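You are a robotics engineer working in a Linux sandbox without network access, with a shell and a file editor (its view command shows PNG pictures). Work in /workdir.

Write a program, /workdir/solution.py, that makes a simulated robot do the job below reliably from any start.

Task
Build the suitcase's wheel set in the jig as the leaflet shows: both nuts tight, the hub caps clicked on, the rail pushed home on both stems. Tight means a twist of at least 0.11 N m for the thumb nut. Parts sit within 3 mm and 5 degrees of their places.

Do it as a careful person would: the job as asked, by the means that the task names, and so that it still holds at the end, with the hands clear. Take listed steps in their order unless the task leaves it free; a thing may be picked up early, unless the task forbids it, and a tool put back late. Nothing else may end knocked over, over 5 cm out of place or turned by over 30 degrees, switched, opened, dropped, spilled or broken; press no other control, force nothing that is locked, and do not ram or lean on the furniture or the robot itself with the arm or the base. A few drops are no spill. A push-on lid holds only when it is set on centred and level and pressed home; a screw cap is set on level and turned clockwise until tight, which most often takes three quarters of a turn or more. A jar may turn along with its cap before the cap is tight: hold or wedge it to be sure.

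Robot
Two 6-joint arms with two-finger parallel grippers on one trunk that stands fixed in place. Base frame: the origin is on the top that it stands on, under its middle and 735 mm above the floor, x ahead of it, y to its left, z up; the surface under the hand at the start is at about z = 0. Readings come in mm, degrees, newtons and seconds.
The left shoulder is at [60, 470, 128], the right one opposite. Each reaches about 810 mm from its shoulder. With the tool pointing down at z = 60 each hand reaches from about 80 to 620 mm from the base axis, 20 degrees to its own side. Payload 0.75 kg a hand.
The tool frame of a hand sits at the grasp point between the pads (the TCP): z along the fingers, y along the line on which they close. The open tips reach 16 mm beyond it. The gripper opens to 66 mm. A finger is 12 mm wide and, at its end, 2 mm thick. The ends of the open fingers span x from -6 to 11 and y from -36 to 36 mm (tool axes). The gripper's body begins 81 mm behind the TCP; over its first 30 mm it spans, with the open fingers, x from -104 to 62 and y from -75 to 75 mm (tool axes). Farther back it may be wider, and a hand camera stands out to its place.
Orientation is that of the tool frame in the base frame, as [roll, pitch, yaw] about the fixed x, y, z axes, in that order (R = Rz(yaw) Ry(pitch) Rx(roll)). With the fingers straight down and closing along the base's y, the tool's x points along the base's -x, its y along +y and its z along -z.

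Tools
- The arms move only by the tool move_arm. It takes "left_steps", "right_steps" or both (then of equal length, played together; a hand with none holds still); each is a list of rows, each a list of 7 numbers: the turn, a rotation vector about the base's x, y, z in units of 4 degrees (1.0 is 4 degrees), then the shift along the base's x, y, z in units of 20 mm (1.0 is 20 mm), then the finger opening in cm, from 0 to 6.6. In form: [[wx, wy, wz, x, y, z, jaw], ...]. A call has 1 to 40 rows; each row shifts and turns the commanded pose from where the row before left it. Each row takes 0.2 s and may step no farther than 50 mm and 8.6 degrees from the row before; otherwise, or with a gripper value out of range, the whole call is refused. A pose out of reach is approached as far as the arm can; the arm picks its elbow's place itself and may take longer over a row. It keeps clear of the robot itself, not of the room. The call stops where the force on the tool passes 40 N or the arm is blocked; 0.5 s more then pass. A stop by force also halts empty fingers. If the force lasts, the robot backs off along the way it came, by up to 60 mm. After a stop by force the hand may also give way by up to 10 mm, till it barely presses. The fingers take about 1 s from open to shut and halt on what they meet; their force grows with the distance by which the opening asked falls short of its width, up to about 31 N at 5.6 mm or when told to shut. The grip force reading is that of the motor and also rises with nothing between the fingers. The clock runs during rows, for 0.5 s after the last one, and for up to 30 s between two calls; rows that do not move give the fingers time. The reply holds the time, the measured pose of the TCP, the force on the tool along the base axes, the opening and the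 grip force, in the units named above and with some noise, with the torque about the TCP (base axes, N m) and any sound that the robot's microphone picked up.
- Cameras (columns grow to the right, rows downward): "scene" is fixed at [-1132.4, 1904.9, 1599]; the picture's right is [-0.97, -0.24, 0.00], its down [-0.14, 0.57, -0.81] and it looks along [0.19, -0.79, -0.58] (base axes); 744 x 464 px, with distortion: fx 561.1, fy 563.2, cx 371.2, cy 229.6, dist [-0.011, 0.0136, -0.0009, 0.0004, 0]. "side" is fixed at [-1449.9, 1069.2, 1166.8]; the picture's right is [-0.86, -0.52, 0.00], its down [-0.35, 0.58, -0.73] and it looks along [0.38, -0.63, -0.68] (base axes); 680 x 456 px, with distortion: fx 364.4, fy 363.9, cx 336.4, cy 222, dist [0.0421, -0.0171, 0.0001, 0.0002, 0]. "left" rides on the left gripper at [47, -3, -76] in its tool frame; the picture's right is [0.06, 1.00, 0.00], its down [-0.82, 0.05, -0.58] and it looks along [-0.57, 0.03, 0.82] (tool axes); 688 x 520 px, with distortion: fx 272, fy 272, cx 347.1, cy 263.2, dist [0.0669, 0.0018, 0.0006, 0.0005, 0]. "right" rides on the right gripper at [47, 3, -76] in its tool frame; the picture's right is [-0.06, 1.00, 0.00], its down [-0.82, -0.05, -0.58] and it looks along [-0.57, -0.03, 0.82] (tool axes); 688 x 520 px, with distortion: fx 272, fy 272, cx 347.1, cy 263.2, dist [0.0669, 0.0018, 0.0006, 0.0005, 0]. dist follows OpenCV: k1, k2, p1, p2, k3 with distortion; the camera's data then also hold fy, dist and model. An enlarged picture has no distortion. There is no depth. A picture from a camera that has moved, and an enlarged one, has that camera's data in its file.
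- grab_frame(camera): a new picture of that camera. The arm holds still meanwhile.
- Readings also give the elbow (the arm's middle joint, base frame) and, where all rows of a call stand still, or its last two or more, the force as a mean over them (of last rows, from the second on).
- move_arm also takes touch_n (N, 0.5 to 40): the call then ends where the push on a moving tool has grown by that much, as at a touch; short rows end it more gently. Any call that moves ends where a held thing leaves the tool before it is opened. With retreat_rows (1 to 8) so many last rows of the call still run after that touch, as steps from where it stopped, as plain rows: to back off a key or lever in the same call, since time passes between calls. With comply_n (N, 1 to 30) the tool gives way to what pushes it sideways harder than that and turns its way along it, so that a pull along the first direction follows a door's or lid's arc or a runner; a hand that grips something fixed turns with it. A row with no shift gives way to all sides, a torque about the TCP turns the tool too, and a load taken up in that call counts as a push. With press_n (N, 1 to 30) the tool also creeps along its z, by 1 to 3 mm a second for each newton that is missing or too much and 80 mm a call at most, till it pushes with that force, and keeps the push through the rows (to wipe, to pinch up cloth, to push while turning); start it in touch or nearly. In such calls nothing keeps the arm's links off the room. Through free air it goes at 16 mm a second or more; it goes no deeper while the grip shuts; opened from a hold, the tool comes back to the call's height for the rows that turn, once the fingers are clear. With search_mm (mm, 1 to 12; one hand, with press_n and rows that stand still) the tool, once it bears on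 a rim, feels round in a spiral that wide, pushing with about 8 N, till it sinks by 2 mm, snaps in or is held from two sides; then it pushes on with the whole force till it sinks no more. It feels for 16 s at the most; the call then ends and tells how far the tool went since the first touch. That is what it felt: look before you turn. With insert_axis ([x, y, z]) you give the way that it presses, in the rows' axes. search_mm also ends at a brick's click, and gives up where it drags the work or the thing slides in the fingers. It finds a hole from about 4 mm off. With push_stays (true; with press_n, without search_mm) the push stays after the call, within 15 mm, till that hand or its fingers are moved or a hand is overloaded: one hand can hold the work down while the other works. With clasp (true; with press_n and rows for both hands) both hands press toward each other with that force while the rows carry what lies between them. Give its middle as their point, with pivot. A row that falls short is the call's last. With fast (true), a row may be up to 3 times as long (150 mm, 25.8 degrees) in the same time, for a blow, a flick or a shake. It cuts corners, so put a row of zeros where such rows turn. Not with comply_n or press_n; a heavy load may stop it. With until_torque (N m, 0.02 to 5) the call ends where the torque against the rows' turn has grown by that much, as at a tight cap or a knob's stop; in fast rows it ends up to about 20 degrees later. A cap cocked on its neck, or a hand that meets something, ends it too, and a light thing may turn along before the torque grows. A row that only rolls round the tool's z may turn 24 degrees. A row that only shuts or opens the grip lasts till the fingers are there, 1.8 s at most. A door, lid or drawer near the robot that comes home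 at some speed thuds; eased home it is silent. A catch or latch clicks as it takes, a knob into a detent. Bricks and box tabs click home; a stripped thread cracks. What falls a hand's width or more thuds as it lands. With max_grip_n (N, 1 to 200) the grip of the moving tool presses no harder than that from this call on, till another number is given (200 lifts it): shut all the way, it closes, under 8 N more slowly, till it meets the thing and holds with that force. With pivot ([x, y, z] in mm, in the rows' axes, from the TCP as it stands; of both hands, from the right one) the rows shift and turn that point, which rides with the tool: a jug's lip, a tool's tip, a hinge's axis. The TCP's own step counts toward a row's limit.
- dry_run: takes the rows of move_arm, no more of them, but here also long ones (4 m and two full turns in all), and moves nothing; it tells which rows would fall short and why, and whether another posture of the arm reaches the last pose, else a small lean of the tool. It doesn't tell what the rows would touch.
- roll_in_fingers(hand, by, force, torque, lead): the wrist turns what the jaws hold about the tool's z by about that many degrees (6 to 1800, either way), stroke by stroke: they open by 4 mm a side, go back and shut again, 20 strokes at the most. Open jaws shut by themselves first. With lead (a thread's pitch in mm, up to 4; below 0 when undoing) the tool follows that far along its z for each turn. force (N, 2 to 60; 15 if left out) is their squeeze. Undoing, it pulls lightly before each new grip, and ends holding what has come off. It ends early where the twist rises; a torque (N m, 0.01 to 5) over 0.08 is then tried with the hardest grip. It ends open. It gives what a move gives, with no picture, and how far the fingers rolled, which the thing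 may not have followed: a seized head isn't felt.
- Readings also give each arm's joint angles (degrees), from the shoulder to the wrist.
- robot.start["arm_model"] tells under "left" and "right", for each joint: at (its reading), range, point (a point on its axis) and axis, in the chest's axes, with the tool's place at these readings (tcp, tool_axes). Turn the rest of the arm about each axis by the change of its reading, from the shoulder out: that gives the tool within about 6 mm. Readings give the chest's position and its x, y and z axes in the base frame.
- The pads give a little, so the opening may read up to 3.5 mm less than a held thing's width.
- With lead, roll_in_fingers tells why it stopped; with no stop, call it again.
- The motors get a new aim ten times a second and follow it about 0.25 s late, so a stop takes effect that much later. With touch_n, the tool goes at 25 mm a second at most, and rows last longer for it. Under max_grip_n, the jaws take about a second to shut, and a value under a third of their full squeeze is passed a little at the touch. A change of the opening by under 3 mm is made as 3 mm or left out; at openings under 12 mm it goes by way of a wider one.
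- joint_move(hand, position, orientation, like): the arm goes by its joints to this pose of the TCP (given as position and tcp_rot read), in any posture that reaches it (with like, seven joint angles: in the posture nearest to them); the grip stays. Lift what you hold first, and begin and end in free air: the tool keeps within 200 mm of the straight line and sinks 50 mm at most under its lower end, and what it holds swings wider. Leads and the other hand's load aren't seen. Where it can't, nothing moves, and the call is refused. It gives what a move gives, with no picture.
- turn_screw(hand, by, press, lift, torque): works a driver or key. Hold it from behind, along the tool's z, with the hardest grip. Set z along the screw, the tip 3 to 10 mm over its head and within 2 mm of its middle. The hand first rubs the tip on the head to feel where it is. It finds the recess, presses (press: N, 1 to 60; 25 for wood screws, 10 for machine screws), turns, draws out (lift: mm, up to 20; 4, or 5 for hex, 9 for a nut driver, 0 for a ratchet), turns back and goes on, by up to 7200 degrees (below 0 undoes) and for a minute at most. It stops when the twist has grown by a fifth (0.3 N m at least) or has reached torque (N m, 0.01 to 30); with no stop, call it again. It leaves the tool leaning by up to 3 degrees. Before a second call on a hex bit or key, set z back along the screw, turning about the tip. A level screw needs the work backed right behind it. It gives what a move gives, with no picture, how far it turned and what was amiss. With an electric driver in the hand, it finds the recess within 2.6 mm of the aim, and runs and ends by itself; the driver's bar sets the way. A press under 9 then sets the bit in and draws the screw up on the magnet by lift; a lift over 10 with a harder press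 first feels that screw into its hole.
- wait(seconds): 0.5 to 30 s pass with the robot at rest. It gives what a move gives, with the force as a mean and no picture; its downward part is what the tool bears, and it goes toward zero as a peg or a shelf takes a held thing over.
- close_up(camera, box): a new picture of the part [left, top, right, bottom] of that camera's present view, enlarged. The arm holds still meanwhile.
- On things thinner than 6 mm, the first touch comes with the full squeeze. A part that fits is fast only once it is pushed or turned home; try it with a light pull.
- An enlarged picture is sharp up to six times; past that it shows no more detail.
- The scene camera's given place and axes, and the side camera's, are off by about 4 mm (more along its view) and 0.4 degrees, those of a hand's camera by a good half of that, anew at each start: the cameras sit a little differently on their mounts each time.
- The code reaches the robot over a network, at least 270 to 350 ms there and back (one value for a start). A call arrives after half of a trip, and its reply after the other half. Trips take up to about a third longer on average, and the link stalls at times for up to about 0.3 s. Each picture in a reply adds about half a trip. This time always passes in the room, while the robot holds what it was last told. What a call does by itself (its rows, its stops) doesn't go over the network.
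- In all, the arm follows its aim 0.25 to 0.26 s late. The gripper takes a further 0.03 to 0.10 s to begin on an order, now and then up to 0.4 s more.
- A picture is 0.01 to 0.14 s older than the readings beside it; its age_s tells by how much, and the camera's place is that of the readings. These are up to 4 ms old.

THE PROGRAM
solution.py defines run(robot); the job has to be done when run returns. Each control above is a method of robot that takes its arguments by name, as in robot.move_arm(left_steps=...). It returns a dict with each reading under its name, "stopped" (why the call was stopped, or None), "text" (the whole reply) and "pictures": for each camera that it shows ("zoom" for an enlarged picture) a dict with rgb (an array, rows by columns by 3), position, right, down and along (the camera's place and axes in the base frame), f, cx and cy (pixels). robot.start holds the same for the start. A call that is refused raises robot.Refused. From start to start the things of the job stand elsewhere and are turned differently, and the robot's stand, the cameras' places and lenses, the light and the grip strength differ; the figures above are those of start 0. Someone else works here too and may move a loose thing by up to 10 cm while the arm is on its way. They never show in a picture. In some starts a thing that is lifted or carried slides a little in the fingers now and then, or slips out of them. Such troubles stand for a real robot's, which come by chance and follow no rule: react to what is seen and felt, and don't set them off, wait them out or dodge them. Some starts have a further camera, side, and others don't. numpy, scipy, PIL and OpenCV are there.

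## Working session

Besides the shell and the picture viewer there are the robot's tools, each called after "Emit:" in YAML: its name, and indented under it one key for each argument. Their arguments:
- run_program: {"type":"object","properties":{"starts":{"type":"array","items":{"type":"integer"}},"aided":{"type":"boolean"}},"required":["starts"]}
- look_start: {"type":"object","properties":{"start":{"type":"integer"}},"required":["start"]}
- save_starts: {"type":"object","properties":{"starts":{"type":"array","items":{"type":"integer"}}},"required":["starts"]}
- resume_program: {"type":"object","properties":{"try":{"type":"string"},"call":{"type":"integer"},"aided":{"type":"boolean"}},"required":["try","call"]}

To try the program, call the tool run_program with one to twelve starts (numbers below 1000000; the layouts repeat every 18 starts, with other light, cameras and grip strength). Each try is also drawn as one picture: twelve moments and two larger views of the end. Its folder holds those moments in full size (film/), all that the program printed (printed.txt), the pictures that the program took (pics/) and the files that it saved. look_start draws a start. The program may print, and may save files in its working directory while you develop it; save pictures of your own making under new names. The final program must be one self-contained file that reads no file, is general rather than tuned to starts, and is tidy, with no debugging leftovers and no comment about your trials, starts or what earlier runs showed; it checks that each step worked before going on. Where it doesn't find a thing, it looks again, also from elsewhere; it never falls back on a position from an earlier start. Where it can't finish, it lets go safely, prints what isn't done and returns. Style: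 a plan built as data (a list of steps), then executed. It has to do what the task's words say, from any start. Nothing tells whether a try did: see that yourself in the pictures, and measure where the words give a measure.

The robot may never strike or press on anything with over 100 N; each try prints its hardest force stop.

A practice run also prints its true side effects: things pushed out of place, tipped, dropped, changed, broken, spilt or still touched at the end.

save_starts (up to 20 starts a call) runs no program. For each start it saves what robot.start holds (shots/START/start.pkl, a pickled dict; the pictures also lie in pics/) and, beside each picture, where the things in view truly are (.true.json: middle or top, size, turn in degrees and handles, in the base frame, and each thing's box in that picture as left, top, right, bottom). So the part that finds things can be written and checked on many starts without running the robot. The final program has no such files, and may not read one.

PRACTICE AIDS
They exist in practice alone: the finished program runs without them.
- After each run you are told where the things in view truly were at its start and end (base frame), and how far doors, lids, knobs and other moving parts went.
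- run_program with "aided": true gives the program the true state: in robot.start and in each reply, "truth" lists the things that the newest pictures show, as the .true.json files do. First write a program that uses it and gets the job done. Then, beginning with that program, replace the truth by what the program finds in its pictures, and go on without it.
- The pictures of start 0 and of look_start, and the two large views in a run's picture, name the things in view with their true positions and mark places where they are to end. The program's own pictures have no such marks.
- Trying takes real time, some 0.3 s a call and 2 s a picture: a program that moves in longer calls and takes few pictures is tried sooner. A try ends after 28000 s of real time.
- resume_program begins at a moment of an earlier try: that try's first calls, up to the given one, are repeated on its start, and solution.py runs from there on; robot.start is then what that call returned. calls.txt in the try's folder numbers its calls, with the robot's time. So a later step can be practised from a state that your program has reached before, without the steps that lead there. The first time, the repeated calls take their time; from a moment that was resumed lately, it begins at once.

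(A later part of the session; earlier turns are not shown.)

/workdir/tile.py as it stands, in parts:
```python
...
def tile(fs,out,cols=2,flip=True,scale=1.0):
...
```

```bash
cd /workdir; ls; ls src runs; cat src/e_kin.py; cat src/e_vis.py
```

```text
cal1.py
cal2.py
cal3.py
cal4.py
cal5.py
cal6.py
col0.py
fr1.py
fr2.py
fr3.py
fr4.py
kin0.py
pics
rect.py
runs
shots
solution.py
src
start0
tile.py
v
runs:
002_start1
003_start0
004_start0
005_start0
006_start0
007_start0
007_start1
007_start9
008_start0
008_start9
009_start0

src:
e_kin.py
e_vis.py
x1.py
x2.py
x3.py
import numpy as np, cv2, pickle, time, os
from scipy.spatial.transform import Rotation as Rot
np.set_printoptions(precision=2,suppress=True,linewidth=200)
L1,L2,L3,A2=305.9,300.0,199.75,11.235
def rz(a):
    c,s=np.cos(np.radians(a)),np.sin(np.radians(a)); return np.array([[c,-s,0],[s,c,0],[0,0,1.]])
def ry(a):
    c,s=np.cos(np.radians(a)),np.sin(np.radians(a)); return np.array([[c,0,s],[0,1.,0],[-s,0,c]])
def rx(a):
    c,s=np.cos(np.radians(a)),np.sin(np.radians(a)); return np.array([[1.,0,0],[0,c,-s],[0,s,c]])
DOWN=ry(180)
def shoulder(h): return np.array([60.,470. if h=='left' else -470.,128.])
def fk(h,q):
    """q: heading, shoulder, elbow, roll, pitch, roll (degrees), unmirrored"""
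    R1=rz(q[0]); e=shoulder(h)+R1@ry(q[1]+A2)[:,2]*L1
    R3=R1@ry(q[1]+q[2]); w=e+R3[:,2]*L2
    R=R3@rz(q[3])@ry(q[4])@rz(q[5])
    return w+R[:,2]*L3,R
def ik(h,p,R):
    w=np.array(p)-R[:,2]*L3-shoulder(h); D=np.linalg.norm(w)
    if D>L1+L2-1: return None
    q1=np.degrees(np.arctan2(w[1],w[0])); a=np.degrees(np.arctan2(np.hypot(w[0],w[1]),w[2]))
    al=np.degrees(np.arccos((L1**2+D*D-L2**2)/(2*L1*D))); be=np.degrees(np.arccos((L2**2+D*D-L1**2)/(2*L2*D)))
    q2=a-al-A2; q3=a+be-q2
    M=(rz(q1)@ry(q2+q3)).T@R
    return np.array([q1,q2,q3,np.degrees(np.arctan2(M[1,2],M[0,2])),np.degrees(np.arccos(np.clip(M[2,2],-1,1))),np.degrees(np.arctan2(M[2,1],-M[2,0]))])
def rpose(r,h): return np.array(r[h+'_position'],float),Rot.from_euler('xyz',r[h+'_tcp_rot'],degrees=True).as_matrix()
def rq(r,h):
    q=np.array(r[h+'_joint angles'],float)[[0,1,3,4,5,6]]
    return q*([-1,1,1,-1,1,-1] if h=='left' else 1)
def strip(r):
    return {k:v for k,v in r.items() if k not in('pictures',)}
class Arm0:
    def __init__(s,robot,h,log):
        s.robot,s.h,s.log=robot,h,log; s.r=robot.start; s.p,s.R=rpose(s.r,h); s.jaw=6.6
    def rows(s,poses):
        rows=[]
        for p,R in poses:
            d=p-s.p; w=Rot.from_matrix(R@s.R.T).as_rotvec(degrees=True)
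            n=int(max(np.ceil(np.linalg.norm(d)/35),np.ceil(np.linalg.norm(w)/8),1))
            rows+=[[*(w/n/4),*(d/n/20),s.jaw]]*n; s.p,s.R=np.array(p,float),R
        return rows
    def go(s,poses,hold=0,tag='',**k):
        rows=s.rows(poses)+[[0]*6+[s.jaw]]*hold
        while rows:
            s.r=s.robot.move_arm(**{s.h+'_steps':rows[:40]},**k); rows=rows[40:]
        s.log.append(dict(kind='move',h=s.h,tag=tag,cmd=(s.p,s.R),r=strip(s.r),wall=time.time()))
        return s.r
    def snap(s,tag=''):
        f=s.robot.grab_frame(camera=s.h)
        s.log.append(dict(kind='pic',h=s.h,tag=tag,cmd=(s.p,s.R),r=strip(s.r),pic=f['pictures'][s.h],truth=f.get('truth'),wall=time.time()))
        return f['pictures'][s.h]
from scipy import ndimage as ndi
from scipy.optimize import least_squares
class View:
    def __init__(s,pic,tint=None):
        s.rgb=pic['rgb'].astype(np.float32); s.f=pic['f']; s.c0=np.array([pic['cx'],pic['cy']])
        s.dist=np.array(pic.get('dist',np.zeros(5)),float)
        s.K=np.array([[s.f,0,s.c0[0]],[0,pic.get('fy',s.f),s.c0[1]],[0,0,1]])
        R=np.column_stack([pic['right'],pic['down'],pic['along']]); u,_,v=np.linalg.svd(R)
        s.R0,s.p0=u@v,np.array(pic['position'],float); s.R,s.p=s.R0,s.p0
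        f=cv2.GaussianBlur(s.rgb,(0,0),0.8)+3
        a=np.log(f[...,0]/f[...,1]); b=np.log(f[...,2]/f[...,1])
        if tint is None:
            m=(a<-0.09)&(b<0.02)&(f[...,1]>50); tint=np.array([np.median(a[m])+0.22,np.median(b[m])+0.17])
        s.tint=tint; s.a=a-tint[0]; s.b=b-tint[1]; s.g=f[...,1]
        s.rgb=s.rgb*np.exp([-tint[0],0,-tint[1]]).astype(np.float32)
    def project(s,P):
        d=(np.asarray(P,float)-s.p)@s.R; z=np.maximum(d[...,2],1e-3); x=d[...,0]/z; y=d[...,1]/z
        k1,k2,p1,p2,_=s.dist; r2=x*x+y*y; k=1+k1*r2+k2*r2*r2
        return np.stack([x*k+2*p1*x*y+p2*(r2+2*x*x),y*k+p1*(r2+2*y*y)+2*p2*x*y],-1)*s.f+s.c0
    def norm(s,uv):
        uv=np.asarray(uv,float); n=cv2.undistortPointsIter(uv.reshape(-1,1,2),s.K,s.dist,None,None,(3,20,1e-9)).reshape(uv.shape)
        return np.concatenate([n,np.ones(uv.shape[:-1]+(1,))],-1)
    def onplane(s,uv,z):
        d=s.norm(uv)@s.R.T; return s.p+d*((z-s.p[2])/d[...,2])[...,None]
    def sample(s,img,uv):
        return cv2.remap(img,uv[...,0].astype(np.float32),uv[...,1].astype(np.float32),cv2.INTER_CUBIC,borderMode=cv2.BORDER_REPLICATE)
    def inside(s,uv,m=2):
        return (uv[...,0]>m)&(uv[...,1]>m)&(uv[...,0]<s.rgb.shape[1]-1-m)&(uv[...,1]<s.rgb.shape[0]-1-m)
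def ring(v,w,c,r,span,n=48):
    """edge where feature w.rgb falls outward; returns centre, radius, rms, fraction"""
    img=v.rgb@np.array(w,np.float32); c=np.array(c,float)
    th=np.arange(n)*2*np.pi/n; e=np.column_stack([np.cos(th),np.sin(th),0*th])
    px=np.linalg.norm(c-v.p)/v.f
    for it in range(3):
        sp=span if it==0 else max(min(span,2.5*px),0.8)
        t=np.linspace(-sp-2*px,sp+2*px,41)
        uv=v.project(c+e[:,None]*(r+t)[None,:,None])
        if not v.inside(uv).all(): return None
        pr=v.sample(img,uv); g=-ndi.gaussian_filter1d(pr,max(0.6*px/(t[1]-t[0]),0.8),axis=1,order=1,mode='nearest')
        g2=np.where(abs(t)<=sp,g,-1e9); k=g2.argmax(1).clip(1,39); i=np.arange(n)
        y0,y1,y2=g[i,k-1],g[i,k],g[i,k+1]; d=np.clip(0.5*(y0-y2)/np.minimum(y0-2*y1+y2,-1e-6),-1,1)
        rr=r+t[k]+d*(t[1]-t[0]); wt=np.clip(y1/max(np.median(y1),1e-6),0,1)**2
        A=np.column_stack([e[:,:2],np.ones(n)]); ww=wt.copy()
        for _ in range(6):
            x=np.linalg.lstsq(A*np.sqrt(ww)[:,None],rr*np.sqrt(ww),rcond=None)[0]; res=rr-A@x
            ww=wt/(1+(res/(0.35*px))**2)**2
        c[:2]+=x[:2]; r=x[2]
    return c,r,np.sqrt(np.median(res**2))/px,np.mean((abs(res)<0.6*px)&(wt>0.15))
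def blobs(m,lo=12):
    n,lab,st,cen=cv2.connectedComponentsWithStats(m.astype(np.uint8))
    return [(cen[i],st[i],lab==i) for i in range(1,n) if st[i,4]>=lo]
```

```bash
cd /workdir; cat src/cal6.py; cat src/cal2.py | head -120; ls runs/004_start0/pics runs/005_start0/pics
```

```text
runs/004_start0/pics:
000_left.json
000_left.png
000_right.json
000_right.png
000_scene.json
000_scene.png
000_side.json
000_side.png
002_right.json
002_right.png
003_zoom.json
003_zoom.png
004_zoom.json
004_zoom.png
005_zoom.json
005_zoom.png
006_zoom.json
006_zoom.png
007_zoom.json
007_zoom.png
009_zoom.json
009_zoom.png
010_zoom.json
010_zoom.png
011_zoom.json
011_zoom.png

runs/005_start0/pics:
000_left.json
000_left.png
000_right.json
000_right.png
000_scene.json
000_scene.png
000_side.json
000_side.png
002_right.json
002_right.png
003_zoom.json
003_zoom.png
004_zoom.json
004_zoom.png
005_zoom.json
005_zoom.png
009_right.json
009_right.png
010_zoom.json
010_zoom.png
015_right.json
015_right.png
016_zoom.json
016_zoom.png
021_right.json
021_right.png
022_zoom.json
022_zoom.png
027_right.json
027_right.png
028_zoom.json
028_zoom.png
033_right.json
033_right.png
034_zoom.json
034_zoom.png
039_right.json
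039_right.png
040_zoom.json
040_zoom.png
045_right.json
045_right.png
046_zoom.json
046_zoom.png
051_right.json
051_right.png
052_zoom.json
052_zoom.png
057_right.json
057_right.png
058_zoom.json
058_zoom.pngcat: src/cal6.py: No such file or directory
cat: src/cal2.py: No such file or directory
```

```bash
cd /workdir; cat cal6.py; cat cal2.py; cat cal1.py; cat src/x2.py
```

```text
import sys; exec(open('src/e_kin.py').read()); exec(open('src/e_vis.py').read())
np.set_printoptions(precision=3)
PM=np.array([47.,2.8,-75.8]); RM=Rot.from_euler('xyz',[-35.1,0,93.44],degrees=True).as_matrix()
def RZ(a): return Rot.from_euler('z',a,degrees=True).as_matrix()
def RY(a): return Rot.from_euler('y',a,degrees=True).as_matrix()
for run in ('runs/007_start0','runs/007_start1','runs/007_start9'):
    B=pickle.load(open(run+'/ba.pkl','rb'))
    L=[e for e in pickle.load(open(run+'/log.pkl','rb')) if e['kind']=='pic']; V=[View(e['pic']) for e in L]
    TP=[rpose(e['r'],'right') for e in L]
    Rb=Rot.from_matrix([v.R0@(t[1]@RM).T for t,v in zip(TP,V)]).mean().as_matrix()
    RT=[Rb.T@v.R0@RM.T for v in V]; off=np.mean([v.p0-R@PM-t[0] for v,R,t in zip(V,RT,TP)],0)
    Q=np.array([ik('right',v.p0-off-R@PM,R) for v,R in zip(V,RT)])
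    print(run,'off',off,Rot.from_matrix(Rb).as_rotvec(degrees=True))
    obs=B['obs']; I=np.array([o[0] for o in obs]); J=np.array([o[1] for o in obs]); UV=np.array([o[2] for o in obs]); P0=np.array([p for k,p in B['LM']])
    pw=np.array([[.02,.02,.5] if k=='screw' else [.3,.3,.5] for k,_ in B['LM']])
    names=['o1','o2','o3','o4','o5','o6','mx','my','mz','rx','ry','bx','by','bz','l1','l2','tx','ty','f','c2','c3']
    v=V[0]; v.p=np.zeros(3); v.R=np.eye(3)
    def fit(use,show=True):
        idx=[names.index(n) for n in use]
        def res(z):
            x=np.zeros(len(names)); x[idx]=z[:len(idx)]; P=P0+z[len(idx):].reshape(-1,3)
            q=Q+x[:6]; s2=np.sin(np.radians(q[:,1]+A2)); s3=np.sin(np.radians(q[:,1]+q[:,2]))
            q[:,1]+=x[19]*(s2+0.5*s3-1); q[:,2]+=x[20]*(s3-1)
            R1=Rot.from_rotvec([x[16],x[17],0],degrees=True).as_matrix()@RZ(q[:,0]); R3=R1@RY(q[:,1]+q[:,2]); R=R3@RZ(q[:,3])@RY(q[:,4])@RZ(q[:,5])
            p=shoulder('right')+x[11:14]+(R1@RY(q[:,1]+A2))[:,:,2]*(L1+x[14])+R3[:,:,2]*(L2+x[15])+R@(PM+x[6:9]+[0,0,L3])
            Rc=R@Rot.from_rotvec([x[9],x[10],0],degrees=True).as_matrix()@RM
            d=np.einsum('ni,nij->nj',P[J]-p[I],Rc[I]); v.f=272+x[18]
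            return np.concatenate([(v.project(d)-UV).ravel(),((P-P0)*pw).ravel(),z[:len(idx)]*0.01])
        s=least_squares(res,np.zeros(len(idx)+P0.size),loss='soft_l1',f_scale=0.2); r=res(s.x)[:2*len(obs)]
        sd=np.sqrt(np.diag(np.linalg.inv(s.jac.T@s.jac)))*0.15
        print('  med',np.median(abs(r)).round(3),'p90',np.percentile(abs(r),90).round(3),' '.join(f'{n}={v:.2f}({e:.2f})' for n,v,e in zip(use,s.x,sd)) if show else '')
        return r.reshape(-1,2)
    fit(names[:11]); fit(names[:14]); r=fit(names)
    print('   per-view mean rms',np.sqrt(np.mean([np.mean(r[I==i],0)**2 for i in range(len(V))])).round(3))
import sys; exec(open('src/e_kin.py').read()); exec(open('src/e_vis.py').read())
run=sys.argv[1]
LL=pickle.load(open(run+'/log.pkl','rb')); L=[e for e in LL if e['kind']=='pic']
D,tint=pickle.load(open(run+'/det.pkl','rb'))
V=[View(e['pic'],tint) for e in L]
SPEC={'bearing':((1,-1,0),9.5,13),'nut':((1,0,-1),12.3,9),'wheel':((.3,.4,.3),18.,12),'washer':((0,0,1),15.2,22),'screw':((-.6,0,1),4.0,18)}
T={}
for e in LL:
    for t in (e.get('truth') or e['r'].get('truth') or []):
        for k in SPEC:
            if k in t['name'].split()[-1] and t['name'] in('wheel bearing','thumb nut','suitcase wheel','wheel washer'): T[(k,*t['centre'][:2])]=1
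LM=[(k,np.array([x,y,SPEC[k][2]],float)) for k,x,y in T]
# mount from readings
Rm=Rot.from_matrix([rpose(e['r'],'right')[1].T@v.R0 for e,v in zip(L,V)]); Rmm=Rm.mean().as_matrix()
pm=np.array([Rmm@v.R0.T@(v.p0-rpose(e['r'],'right')[0]) for e,v in zip(L,V)])
print('mount',pm.mean(0),pm.std(0),(Rm*Rm.mean().inv()).as_rotvec(degrees=True).std(0)); pm=pm.mean(0)
Q=np.array([ik('right',v.p0-v.R0@Rmm.T@pm,v.R0@Rmm.T) for v in V]); Qr=np.array([rq(e['r'],'right') for e in L])
print('ik-joint',(Q-Qr).mean(0),(Q-Qr).std(0))
def cam(q,x):
    p,R=fk('right',q+x[:6]); return p+R@pm,R@Rmm
obs=[]
for i,d in enumerate(D):
    for k,c,r,e,f,uv in d:
        m=[(np.linalg.norm(c-P),j) for j,(kk,P) in enumerate(LM) if kk==k]
        if m and min(m)[0]<40: obs.append((i,min(m)[1],uv))
def res(x):
    for v,q in zip(V,Q): v.p,v.R=cam(q,x)
    return np.concatenate([V[i].project(LM[j][1])-uv for i,j,uv in obs])
s=least_squares(res,np.zeros(6),loss='soft_l1'); print('offsets',s.x,np.median(abs(res(s.x))))
sc=np.array([V[i].onplane(uv,18) for i,d in enumerate(D) for k,c,r,e,f,uv in d if k=='screw'])
while len(sc):
    n=(np.linalg.norm(sc[:,None]-sc[None],axis=2)<8); k=n.sum(1).argmax()
    if n[k].sum()<3: break
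    LM.append(('screw',np.median(sc[n[k]],0))); sc=sc[~n[k]]
sc=sorted([P for k,P in LM if k=='screw'],key=lambda p:-p[0])[:2]; sc=sorted(sc,key=lambda p:p[1]); u=(sc[1]-sc[0])/np.linalg.norm(sc[1]-sc[0]); LM=[l for l in LM if l[0]!='screw']+[('screw',p+t*np.array([-u[1],u[0],0])) for p in sc for t in (0,float(sys.argv[2]))]
print([(k,P.round().tolist()) for k,P in LM if k=='screw'])
dark=np.percentile([v.g for v in V],90,axis=0); finger=ndi.binary_dilation(dark<80,iterations=3)
cv2.imwrite('v/finger.png',finger*np.uint8(255))
X=np.zeros((len(V),6)); P=np.array([p for k,p in LM]); base=[(v.p,v.R) for v in V]
def setv(i,x): V[i].p=base[i][0]+x[:3]; V[i].R=Rot.from_rotvec(np.radians(x[3:])).as_matrix()@base[i][1]
for rnd in range(3):
    obs=[]
    for i,v in enumerate(V):
        for j,(k,_) in enumerate(LM):
            w,r,z=SPEC[k]; d=P[j]-v.p
            if d@v.R[:,2]<0.55*np.linalg.norm(d) or -d[2]/np.linalg.norm(d)<0.45: continue
            th=np.arange(12)*np.pi/6; uv=v.project(P[j]+(r+2)*np.column_stack([np.cos(th),np.sin(th),0*th]))
            if not v.inside(uv).all() or finger[uv[:,1].astype(int),uv[:,0].astype(int)].any(): continue
            g=ring(v,w,P[j],r,3.0 if rnd==0 else 1.5)
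            if g and g[3]>0.75 and abs(g[1]-r)<1.0: obs.append((i,j,v.project(g[0]),g[1]))
    cnt=np.bincount([o[0] for o in obs],minlength=len(V))
    from scipy.sparse import lil_matrix
    P0=np.array([p for k,p in LM]); nV=len(V)
    I=np.array([o[0] for o in obs]); J=np.array([o[1] for o in obs]); UV=np.array([o[2] for o in obs])
    pw=np.array([[.02,.02,.02] if k=='screw' else [.3,.3,.3] for k,_ in LM])
    def res(x):
        Xv=x[:6*nV].reshape(-1,6); Pp=x[6*nV:].reshape(-1,3); out=np.zeros((len(obs),2))
        for i in range(nV):
            setv(i,Xv[i]); m=I==i; out[m]=V[i].project(Pp[J[m]])-UV[m]
        return np.concatenate([out.ravel(),((Pp-P0)*pw).ravel(),(Xv*[.01,.01,.01,.03,.03,.03]).ravel()])
    S=lil_matrix((2*len(obs)+P.size+6*nV,6*nV+P.size),dtype=int)
    for n,(i,j) in enumerate(zip(I,J)): S[2*n:2*n+2,6*i:6*i+6]=1; S[2*n:2*n+2,6*nV+3*j:6*nV+3*j+3]=1
    for n in range(P.size): S[2*len(obs)+n,6*nV+n]=1
    for n in range(6*nV): S[2*len(obs)+P.size+n,n]=1
    s=least_squares(res,np.concatenate([X.ravel(),P.ravel()]),jac_sparsity=S,loss='soft_l1',f_scale=0.2,x_scale='jac',max_nfev=60,tr_options=dict(atol=1e-10,btol=1e-10))
    r=res(s.x); X=s.x[:6*nV].reshape(-1,6); P=s.x[6*nV:].reshape(-1,3)
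    print('round',rnd,len(obs),'median px',np.median(abs(r[:2*len(obs)])).round(3),cnt.min(),np.median(cnt))
for j,(k,p) in enumerate(LM):
    if (J==j).sum()>3: print(k,P[j],(P[j]-p),(J==j).sum(),np.median([o[3] for o in obs if o[1]==j]).round(2))
pickle.dump(dict(Q=Q,cam=[(v.p,v.R) for v in V],cnt=cnt,pm=pm,Rmm=Rmm,P=P,LM=LM,obs=obs,tags=[e['tag'] for e in L],cmd=[ik('right',*e['cmd']) for e in L],r=[e['r'] for e in L]),open(run+'/ba.pkl','wb'))
import sys; exec(open('src/e_kin.py').read()); exec(open('src/e_vis.py').read())
run=sys.argv[1]
L=[e for e in pickle.load(open(run+'/log.pkl','rb')) if e['kind']=='pic']
V=[View(e['pic']) for e in L]
tint=np.median([v.tint for v in V],0); V=[View(e['pic'],tint) for e in L]
SPEC={'bearing':((1,-1,0),9.5,13),'nut':((1,0,-1),12.5,9),'wheel':((.3,.4,.3),19.5,12),'washer':((0,0,1),15.2,22),'screw':((-.6,0,1),4.5,18)}
def detect(v):
    out=[]
    green=(v.a<-0.1)&(v.b<0); wood=(v.a>0.12)&(v.b<-0.3)
    def holes(m): return ndi.binary_fill_holes(m)
    cand={'bearing':holes((v.a>0.45)&(v.b>-0.3)),'nut':holes((v.a>0.12)&(v.b<-0.9)),
      'wheel':holes((abs(v.a)<0.1)&(abs(v.b)<0.12)&(v.g>0.85*np.median(v.g[green]))),'screw':holes(wood)&~wood}
    cand['washer']=holes((abs(v.a)<0.1)&(v.b>-0.25)&(v.b<0.12)&(v.g>0.85*np.median(v.g[green])))
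    for k,m in cand.items():
        w,r,z=SPEC[k]
        for cen,st,mk in blobs(m):
            c=v.onplane(cen,z)
            d=(c-v.p); D=np.linalg.norm(d); dz=d@v.R[:,2]
            if dz<0 or c[0]>640 or D>550: continue
            th=np.arange(16)*np.pi/8; uv=v.project(c+r*np.column_stack([np.cos(th),np.sin(th),0*th])); ar=cv2.contourArea(uv.astype(np.float32))
            if not 0.55<st[4]/ar<1.6: continue
            g=ring(v,w,c,r,2.0)
            if g and g[3]>0.7 and abs(g[1]/r-1)<0.13: out.append((k,g[0],g[1],g[2],g[3],v.project(g[0])))
    return out
D=[detect(v) for v in V]
pickle.dump((D,tint),open(run+'/det.pkl','wb'))
for i in (0,1,14,20):
    print([(k,*c[:2].round().astype(int).tolist(),round(float(r),1),round(float(e),2)) for k,c,r,e,f,uv in D[i]])
print([len(d) for d in D])
def run(robot):
    log=[]; rng=np.random.default_rng(2)
    try:
      for h in ('right','left'):
        a=Arm0(robot,h,log); sg=1 if h=='left' else -1
        def jm(p,R,tag='jm'):
            a.r=robot.joint_move(hand=h,position=list(map(float,p)),orientation=Rot.from_matrix(R).as_euler('xyz',degrees=True).tolist()); a.p,a.R=np.array(p,float),R
            log.append(dict(kind='move',h=h,tag=tag,cmd=(a.p,a.R),r=strip(a.r),wall=time.time()))
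        if h=='left': a.go([(np.array([*a.p[:2],330.]),a.R)])
        jm([300,sg*200,330 if h=='left' else 250],DOWN)
        for p,t in (([300,200,180],0),([380,100,100],0),([250,330 if h=='right' else 180,120],0),([400,30,130],20),([220,20,100],0),([370,250 if h=='right' else 130,130],0)):
            p=np.array(p,float)*[1,sg,1]; az=np.degrees(np.arctan2(*(p-shoulder(h))[1::-1]))
            R=rz(az)@ry(-t)@rz(-az*0.5)@DOWN
            q0=ik(h,p,R); a.go([fk(h,q0)],1,tag='far'); q=q0.copy()
            for s in (1,-1,1,-1):
                sgn=rng.choice([-1,1],6) if s>0 else -sgn
                qn=q0+sgn*np.array([1.5,2,2,2,2,2])
                a.go([fk(h,q+(qn-q)*k/4) for k in range(1,5)],2,tag='mv'); q=qn
            a.go([],5,tag='hold')
        a.go([(np.array([250,sg*300,330.]),DOWN)])
    finally:
        pickle.dump(log,open('log.pkl','wb'))
```

View /workdir/runs/004_start0/pics/003_zoom.png

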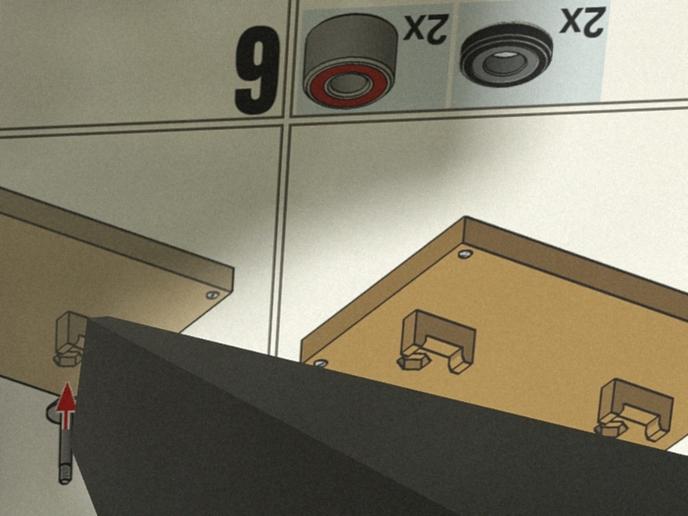

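View /workdir/start0/pics/000_right.png

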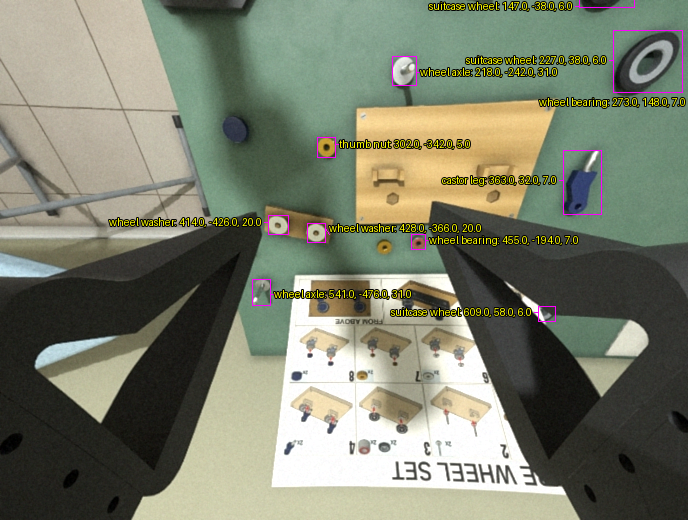

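```bash
cd /workdir; cat tile.py; python -c "
from tile import tile
import glob
tile(sorted(glob.glob('runs/005_start0/pics/0*_zoom.png'))[:3]+sorted(glob.glob('runs/004_start0/pics/0*_zoom.png'))[4:7],'v/a.png',3,True,0.9)
tile(sorted(glob.glob('runs/005_start0/pics/0*_zoom.png'))[3:12],'v/b.png',3,True,0.9)
"; cat src/x1.py; ls v
```

```text
import cv2,numpy as np,sys,glob
def tile(fs,out,cols=2,flip=True,scale=1.0):
    a=[]
    for f in fs:
        im=cv2.imread(f) if isinstance(f,str) else f
        if flip: im=im[::-1,::-1]
        c=np.zeros((520,688,3),np.uint8); h,w=min(520,im.shape[0]),min(688,im.shape[1]); c[:h,:w]=im[:h,:w]
        if isinstance(f,str): cv2.putText(c,f.split('/')[-1],(4,16),0,0.55,(0,255,255),1)
        a.append(c)
    while len(a)%cols: a.append(np.zeros_like(a[0]))
    im=np.vstack([np.hstack(a[i:i+cols]) for i in range(0,len(a),cols)])
    if scale!=1: im=cv2.resize(im,None,fx=scale,fy=scale,interpolation=cv2.INTER_AREA)
    cv2.imwrite(out,im)
def run(robot):
    print(os.getcwd(), os.path.exists('/workdir/src'))
    log=[]; a=Arm0(robot,'right',log); rng=np.random.default_rng(1)
    try:
        # same pose from both sides of each joint
        q0=ik('right',[330,-190,230],DOWN)
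        a.go([fk('right',q0)],1); a.snap('first')
        for j in range(6):
            for s in (1,-1):
                q=q0.copy(); q[j]-=s*6
                a.go([fk('right',q)]); a.go([fk('right',q0)],5,tag=f'j{j}{s}'); a.snap(f'j{j}{s}')
        for i in range(36):
            while True:
                p=np.array([rng.uniform(220,420),rng.uniform(-380,-20),rng.uniform(150,320)])
                R=rz(rng.uniform(-70,70))@ry(rng.uniform(-10,30))@rx(rng.uniform(-20,20))@DOWN
                q=ik('right',p,R)
                if q is None or not(35<q[2]<150 and 20<q[4]<120 and abs(q[5])<150): continue
                c=p+R@[47,3,-76]; d=np.array([340,-190,15])-c; d/=np.linalg.norm(d)
                if d@(R@np.array([-0.25,0,0.97]))>0.95: break
            a.go([(p,R)],5,tag='rand'); a.snap('rand')
    finally:
        pickle.dump(log,open('log.pkl','wb'))
a.png
b.png
c.png
finger.png
```

View /workdir/v/a.png

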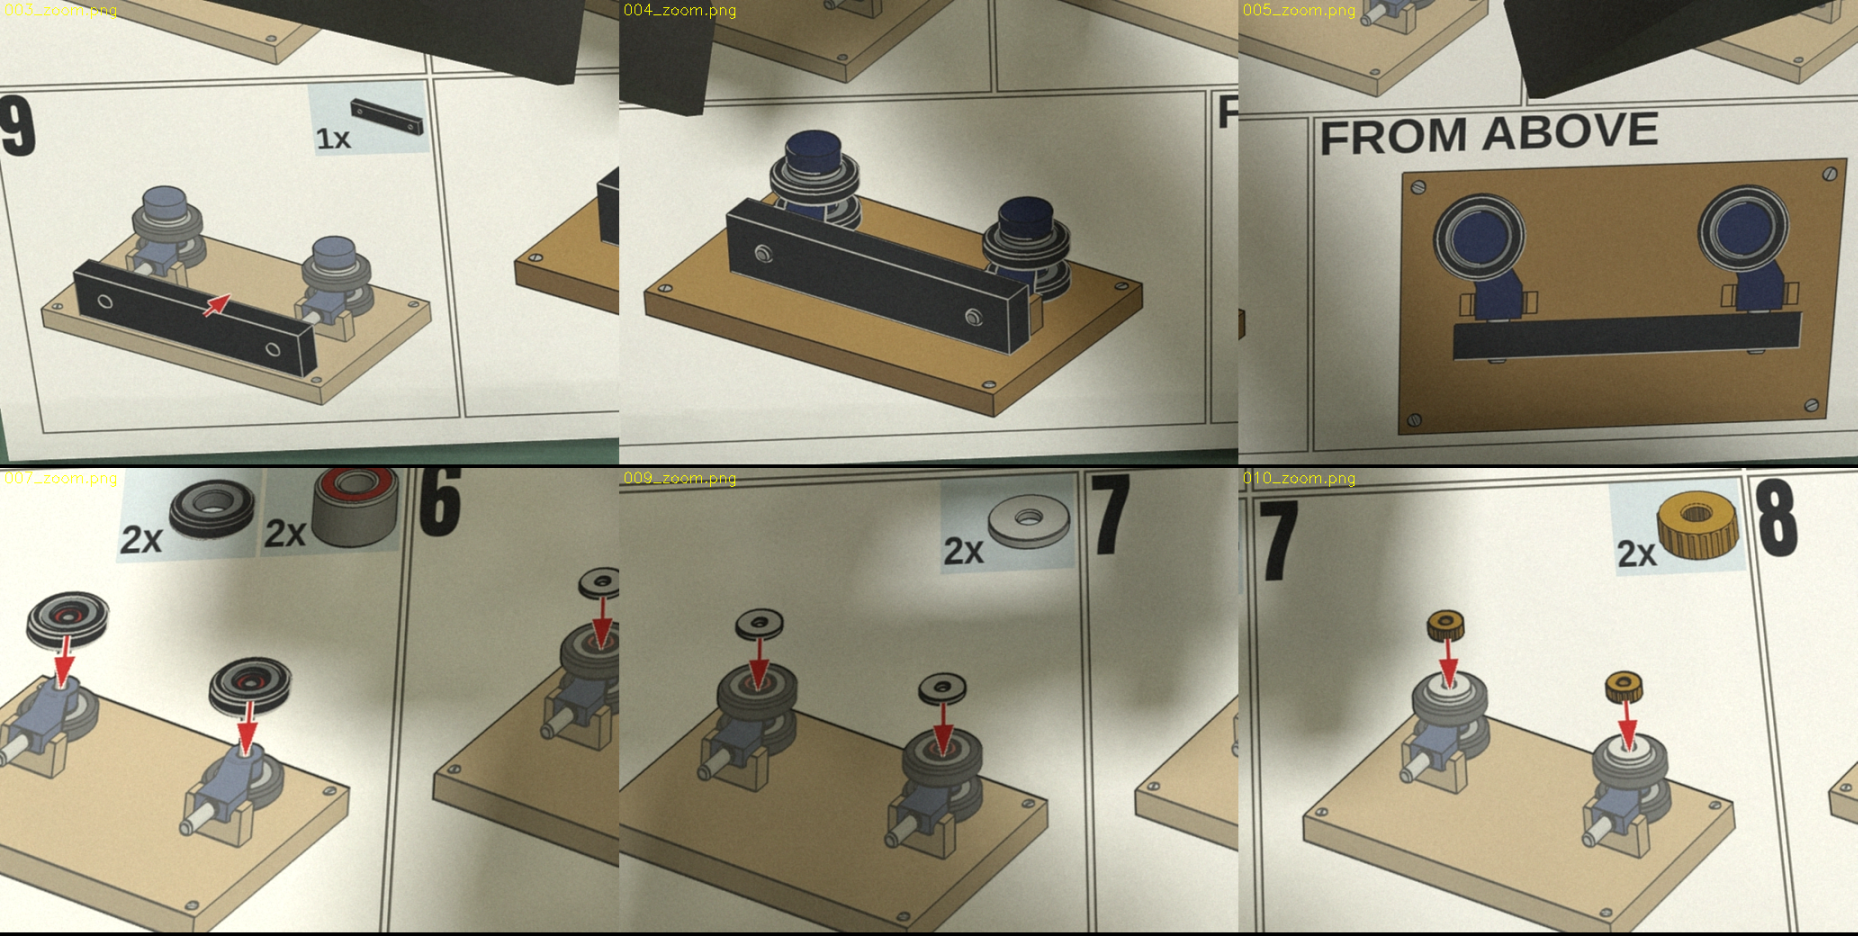

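View /workdir/v/b.png

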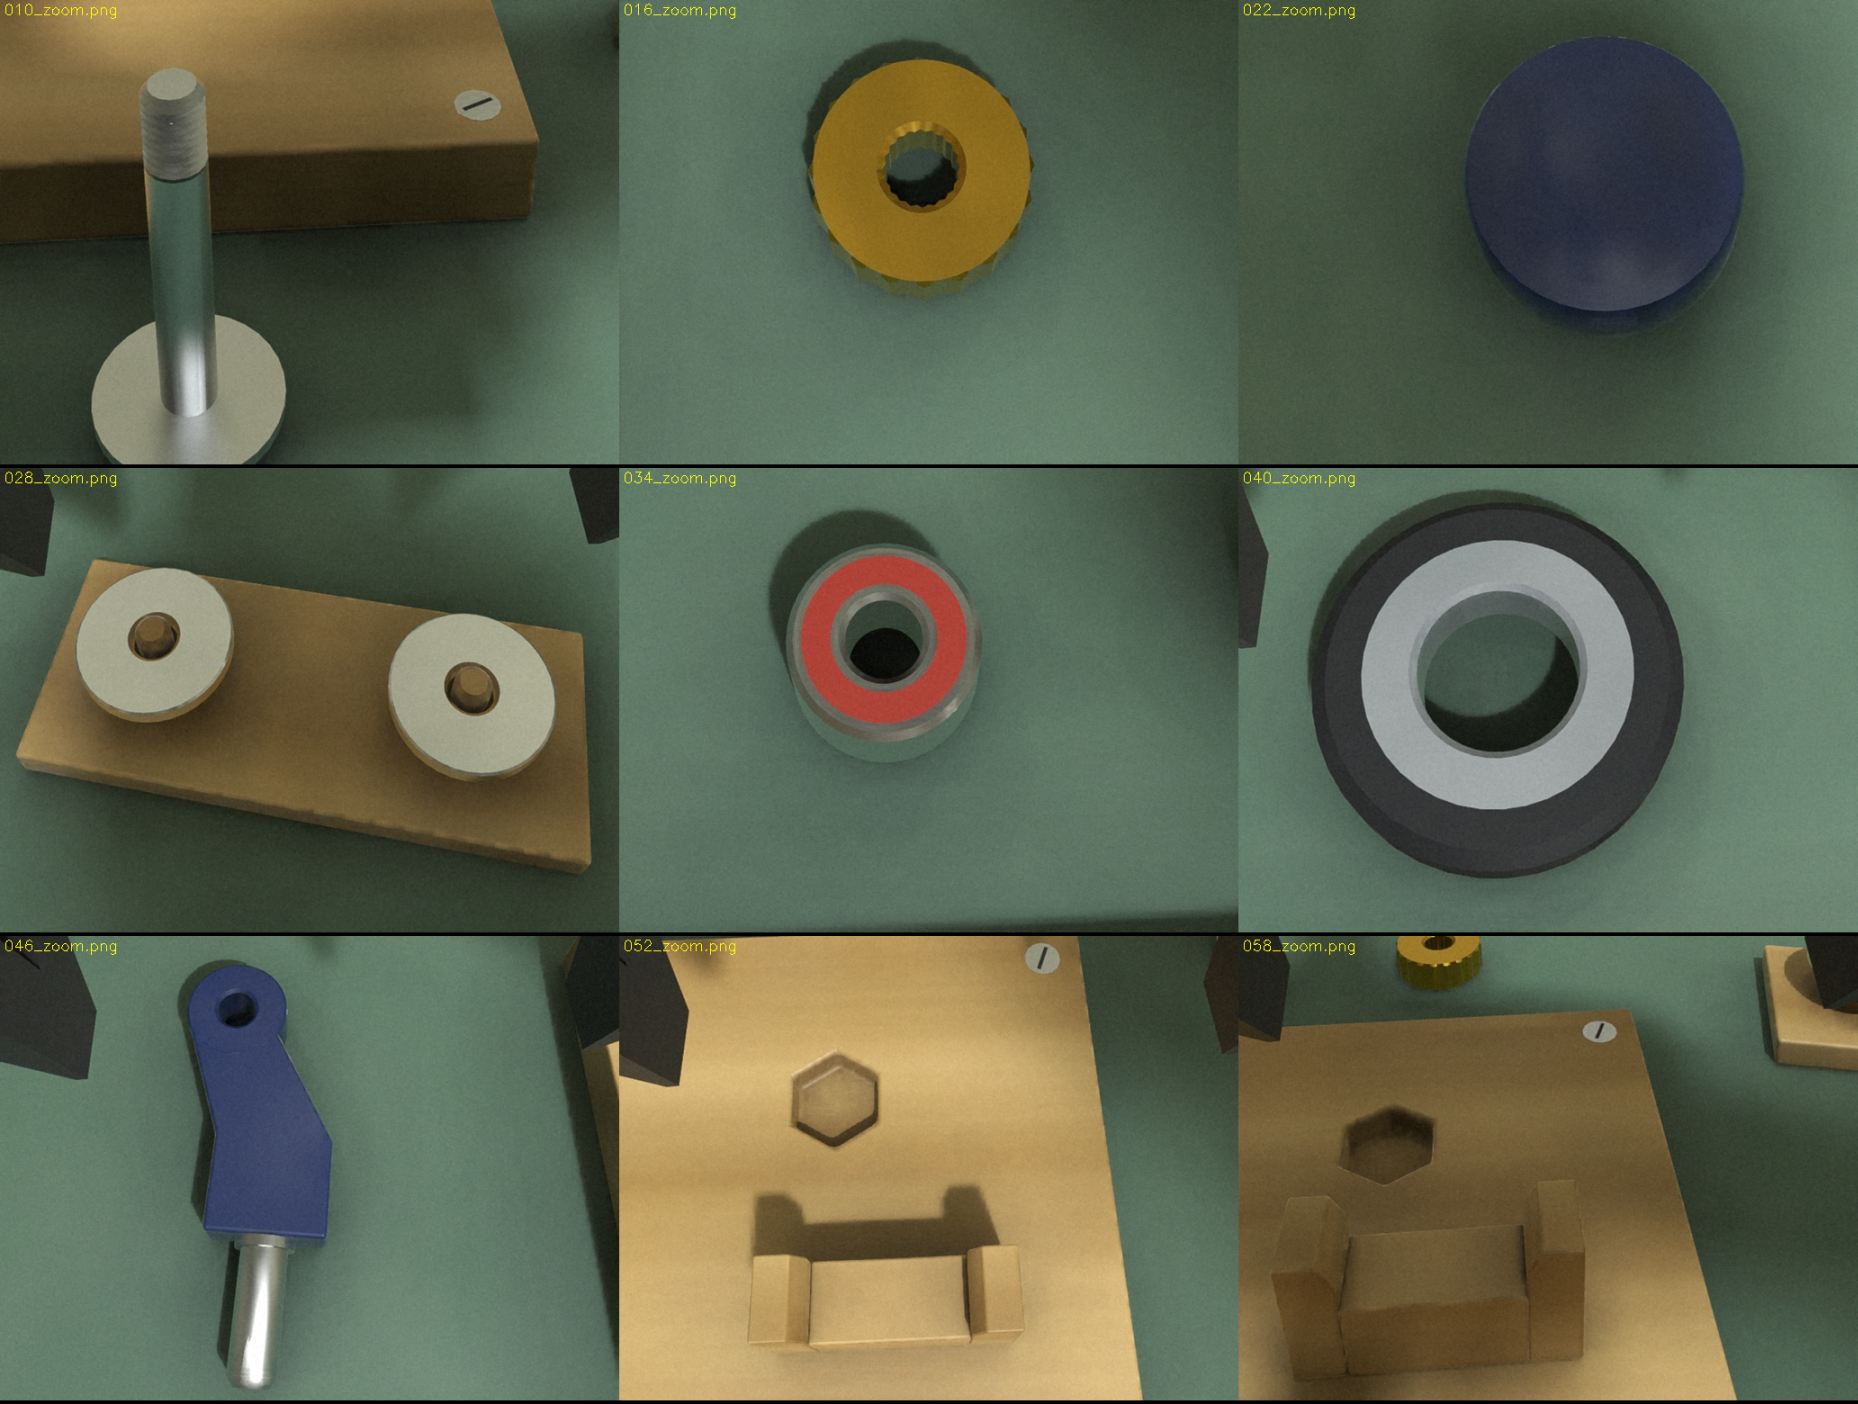

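```bash
cd /workdir; ls shots/0 shots/0/pics; python - <<'E'
import json,glob
d=json.load(open('shots/0/pics/000_scene.true.json'))
print(type(d)); 
x=d if isinstance(d,list) else d.get('things',d)
for t in x[:30]: print(t)
E
```

```text
shots/0:
pics
start.pkl

shots/0/pics:
000_left.json
000_left.png
000_left.true.json
000_right.json
000_right.png
000_right.true.json
000_scene.json
000_scene.png
000_scene.true.json
000_side.json
000_side.png
000_side.true.json
<class 'dict'>
{'name': 'wheel axle', 'centre': [218.0, -242.0, 31.0], 'size': [27.0, 26.0, 62.0], 'yaw': -92.0, 'tilt': 0, 'foot_top_z': [0.0, 62.0], 'box': [211, 195, 216, 207]}
{'name': 'wheel bearing', 'centre': [515.0, 189.0, 7.0], 'size': [22.0, 22.0, 13.0], 'yaw': -99.0, 'tilt': 0, 'foot_top_z': [0.0, 13.0], 'box': [110, 244, 115, 249]}
{'name': 'suitcase wheel', 'centre': [609.0, 58.0, 6.0], 'size': [52.0, 52.0, 12.0], 'yaw': 13.0, 'tilt': 0, 'foot_top_z': [0.0, 12.0], 'box': [106, 224, 118, 232]}
{'name': 'wheel bearing', 'centre': [273.0, 148.0, 7.0], 'size': [22.0, 22.0, 13.0], 'yaw': -6.0, 'tilt': 0, 'foot_top_z': [0.0, 13.0]}
{'name': 'suitcase wheel', 'centre': [147.0, -38.0, 6.0], 'size': [52.0, 52.0, 12.0], 'yaw': -86.0, 'tilt': 0, 'foot_top_z': [0.0, 12.0], 'box': [202, 225, 213, 234]}
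{'name': 'castor leg', 'centre': [363.0, 32.0, 7.0], 'size': [37.0, 89.0, 13.0], 'yaw': -95.0, 'tilt': 0, 'foot_top_z': [0.0, 13.0], 'box': [158, 228, 169, 234]}
{'name': 'wheel washer', 'centre': [428.0, -366.0, 20.0], 'size': [31.0, 31.0, 4.0], 'yaw': -103.0, 'tilt': 0, 'foot_top_z': [18.0, 22.0]}
{'name': 'wheel axle', 'centre': [541.0, -476.0, 31.0], 'size': [27.0, 26.0, 62.0], 'yaw': 143.0, 'tilt': 0, 'foot_top_z': [0.0, 62.0], 'box': [177, 165, 181, 176]}
{'name': 'wheel bearing', 'centre': [455.0, -194.0, 7.0], 'size': [22.0, 22.0, 13.0], 'yaw': 115.0, 'tilt': 0, 'foot_top_z': [0.0, 13.0]}
{'name': 'suitcase wheel', 'centre': [227.0, 38.0, 6.0], 'size': [52.0, 52.0, 12.0], 'yaw': 140.0, 'tilt': 0, 'foot_top_z': [0.0, 12.0], 'box': [179, 232, 190, 240]}
{'name': 'suitcase wheel', 'centre': [467.0, -89.0, 6.0], 'size': [52.0, 52.0, 12.0], 'yaw': -60.0, 'tilt': 0, 'foot_top_z': [0.0, 12.0], 'box': [155, 211, 159, 218]}
{'name': 'castor leg', 'centre': [127.0, 65.0, 7.0], 'size': [37.0, 89.0, 13.0], 'yaw': 6.0, 'tilt': 0, 'foot_top_z': [0.0, 13.0], 'box': [198, 236, 205, 249]}
{'name': 'wheel washer', 'centre': [414.0, -426.0, 20.0], 'size': [31.0, 31.0, 4.0], 'yaw': -103.0, 'tilt': 0, 'foot_top_z': [18.0, 22.0]}
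{'name': 'castor rail', 'centre': [110.0, -256.0, 22.0], 'size': [200.0, 22.0, 43.0], 'yaw': 77.0, 'tilt': 0, 'foot_top_z': [0.0, 43.0], 'box': [219, 190, 247, 217]}
{'name': 'thumb nut', 'centre': [302.0, -342.0, 5.0], 'size': [26.0, 26.0, 9.0], 'yaw': 116.0, 'tilt': 0, 'foot_top_z': [0.0, 9.0]}
{'name': 'hub cap', 'centre': [467.0, -493.0, 6.0], 'size': [32.0, 32.0, 12.0], 'yaw': 48.0, 'tilt': 0, 'foot_top_z': [0.0, 13.0], 'box': [190, 172, 196, 177]}
```

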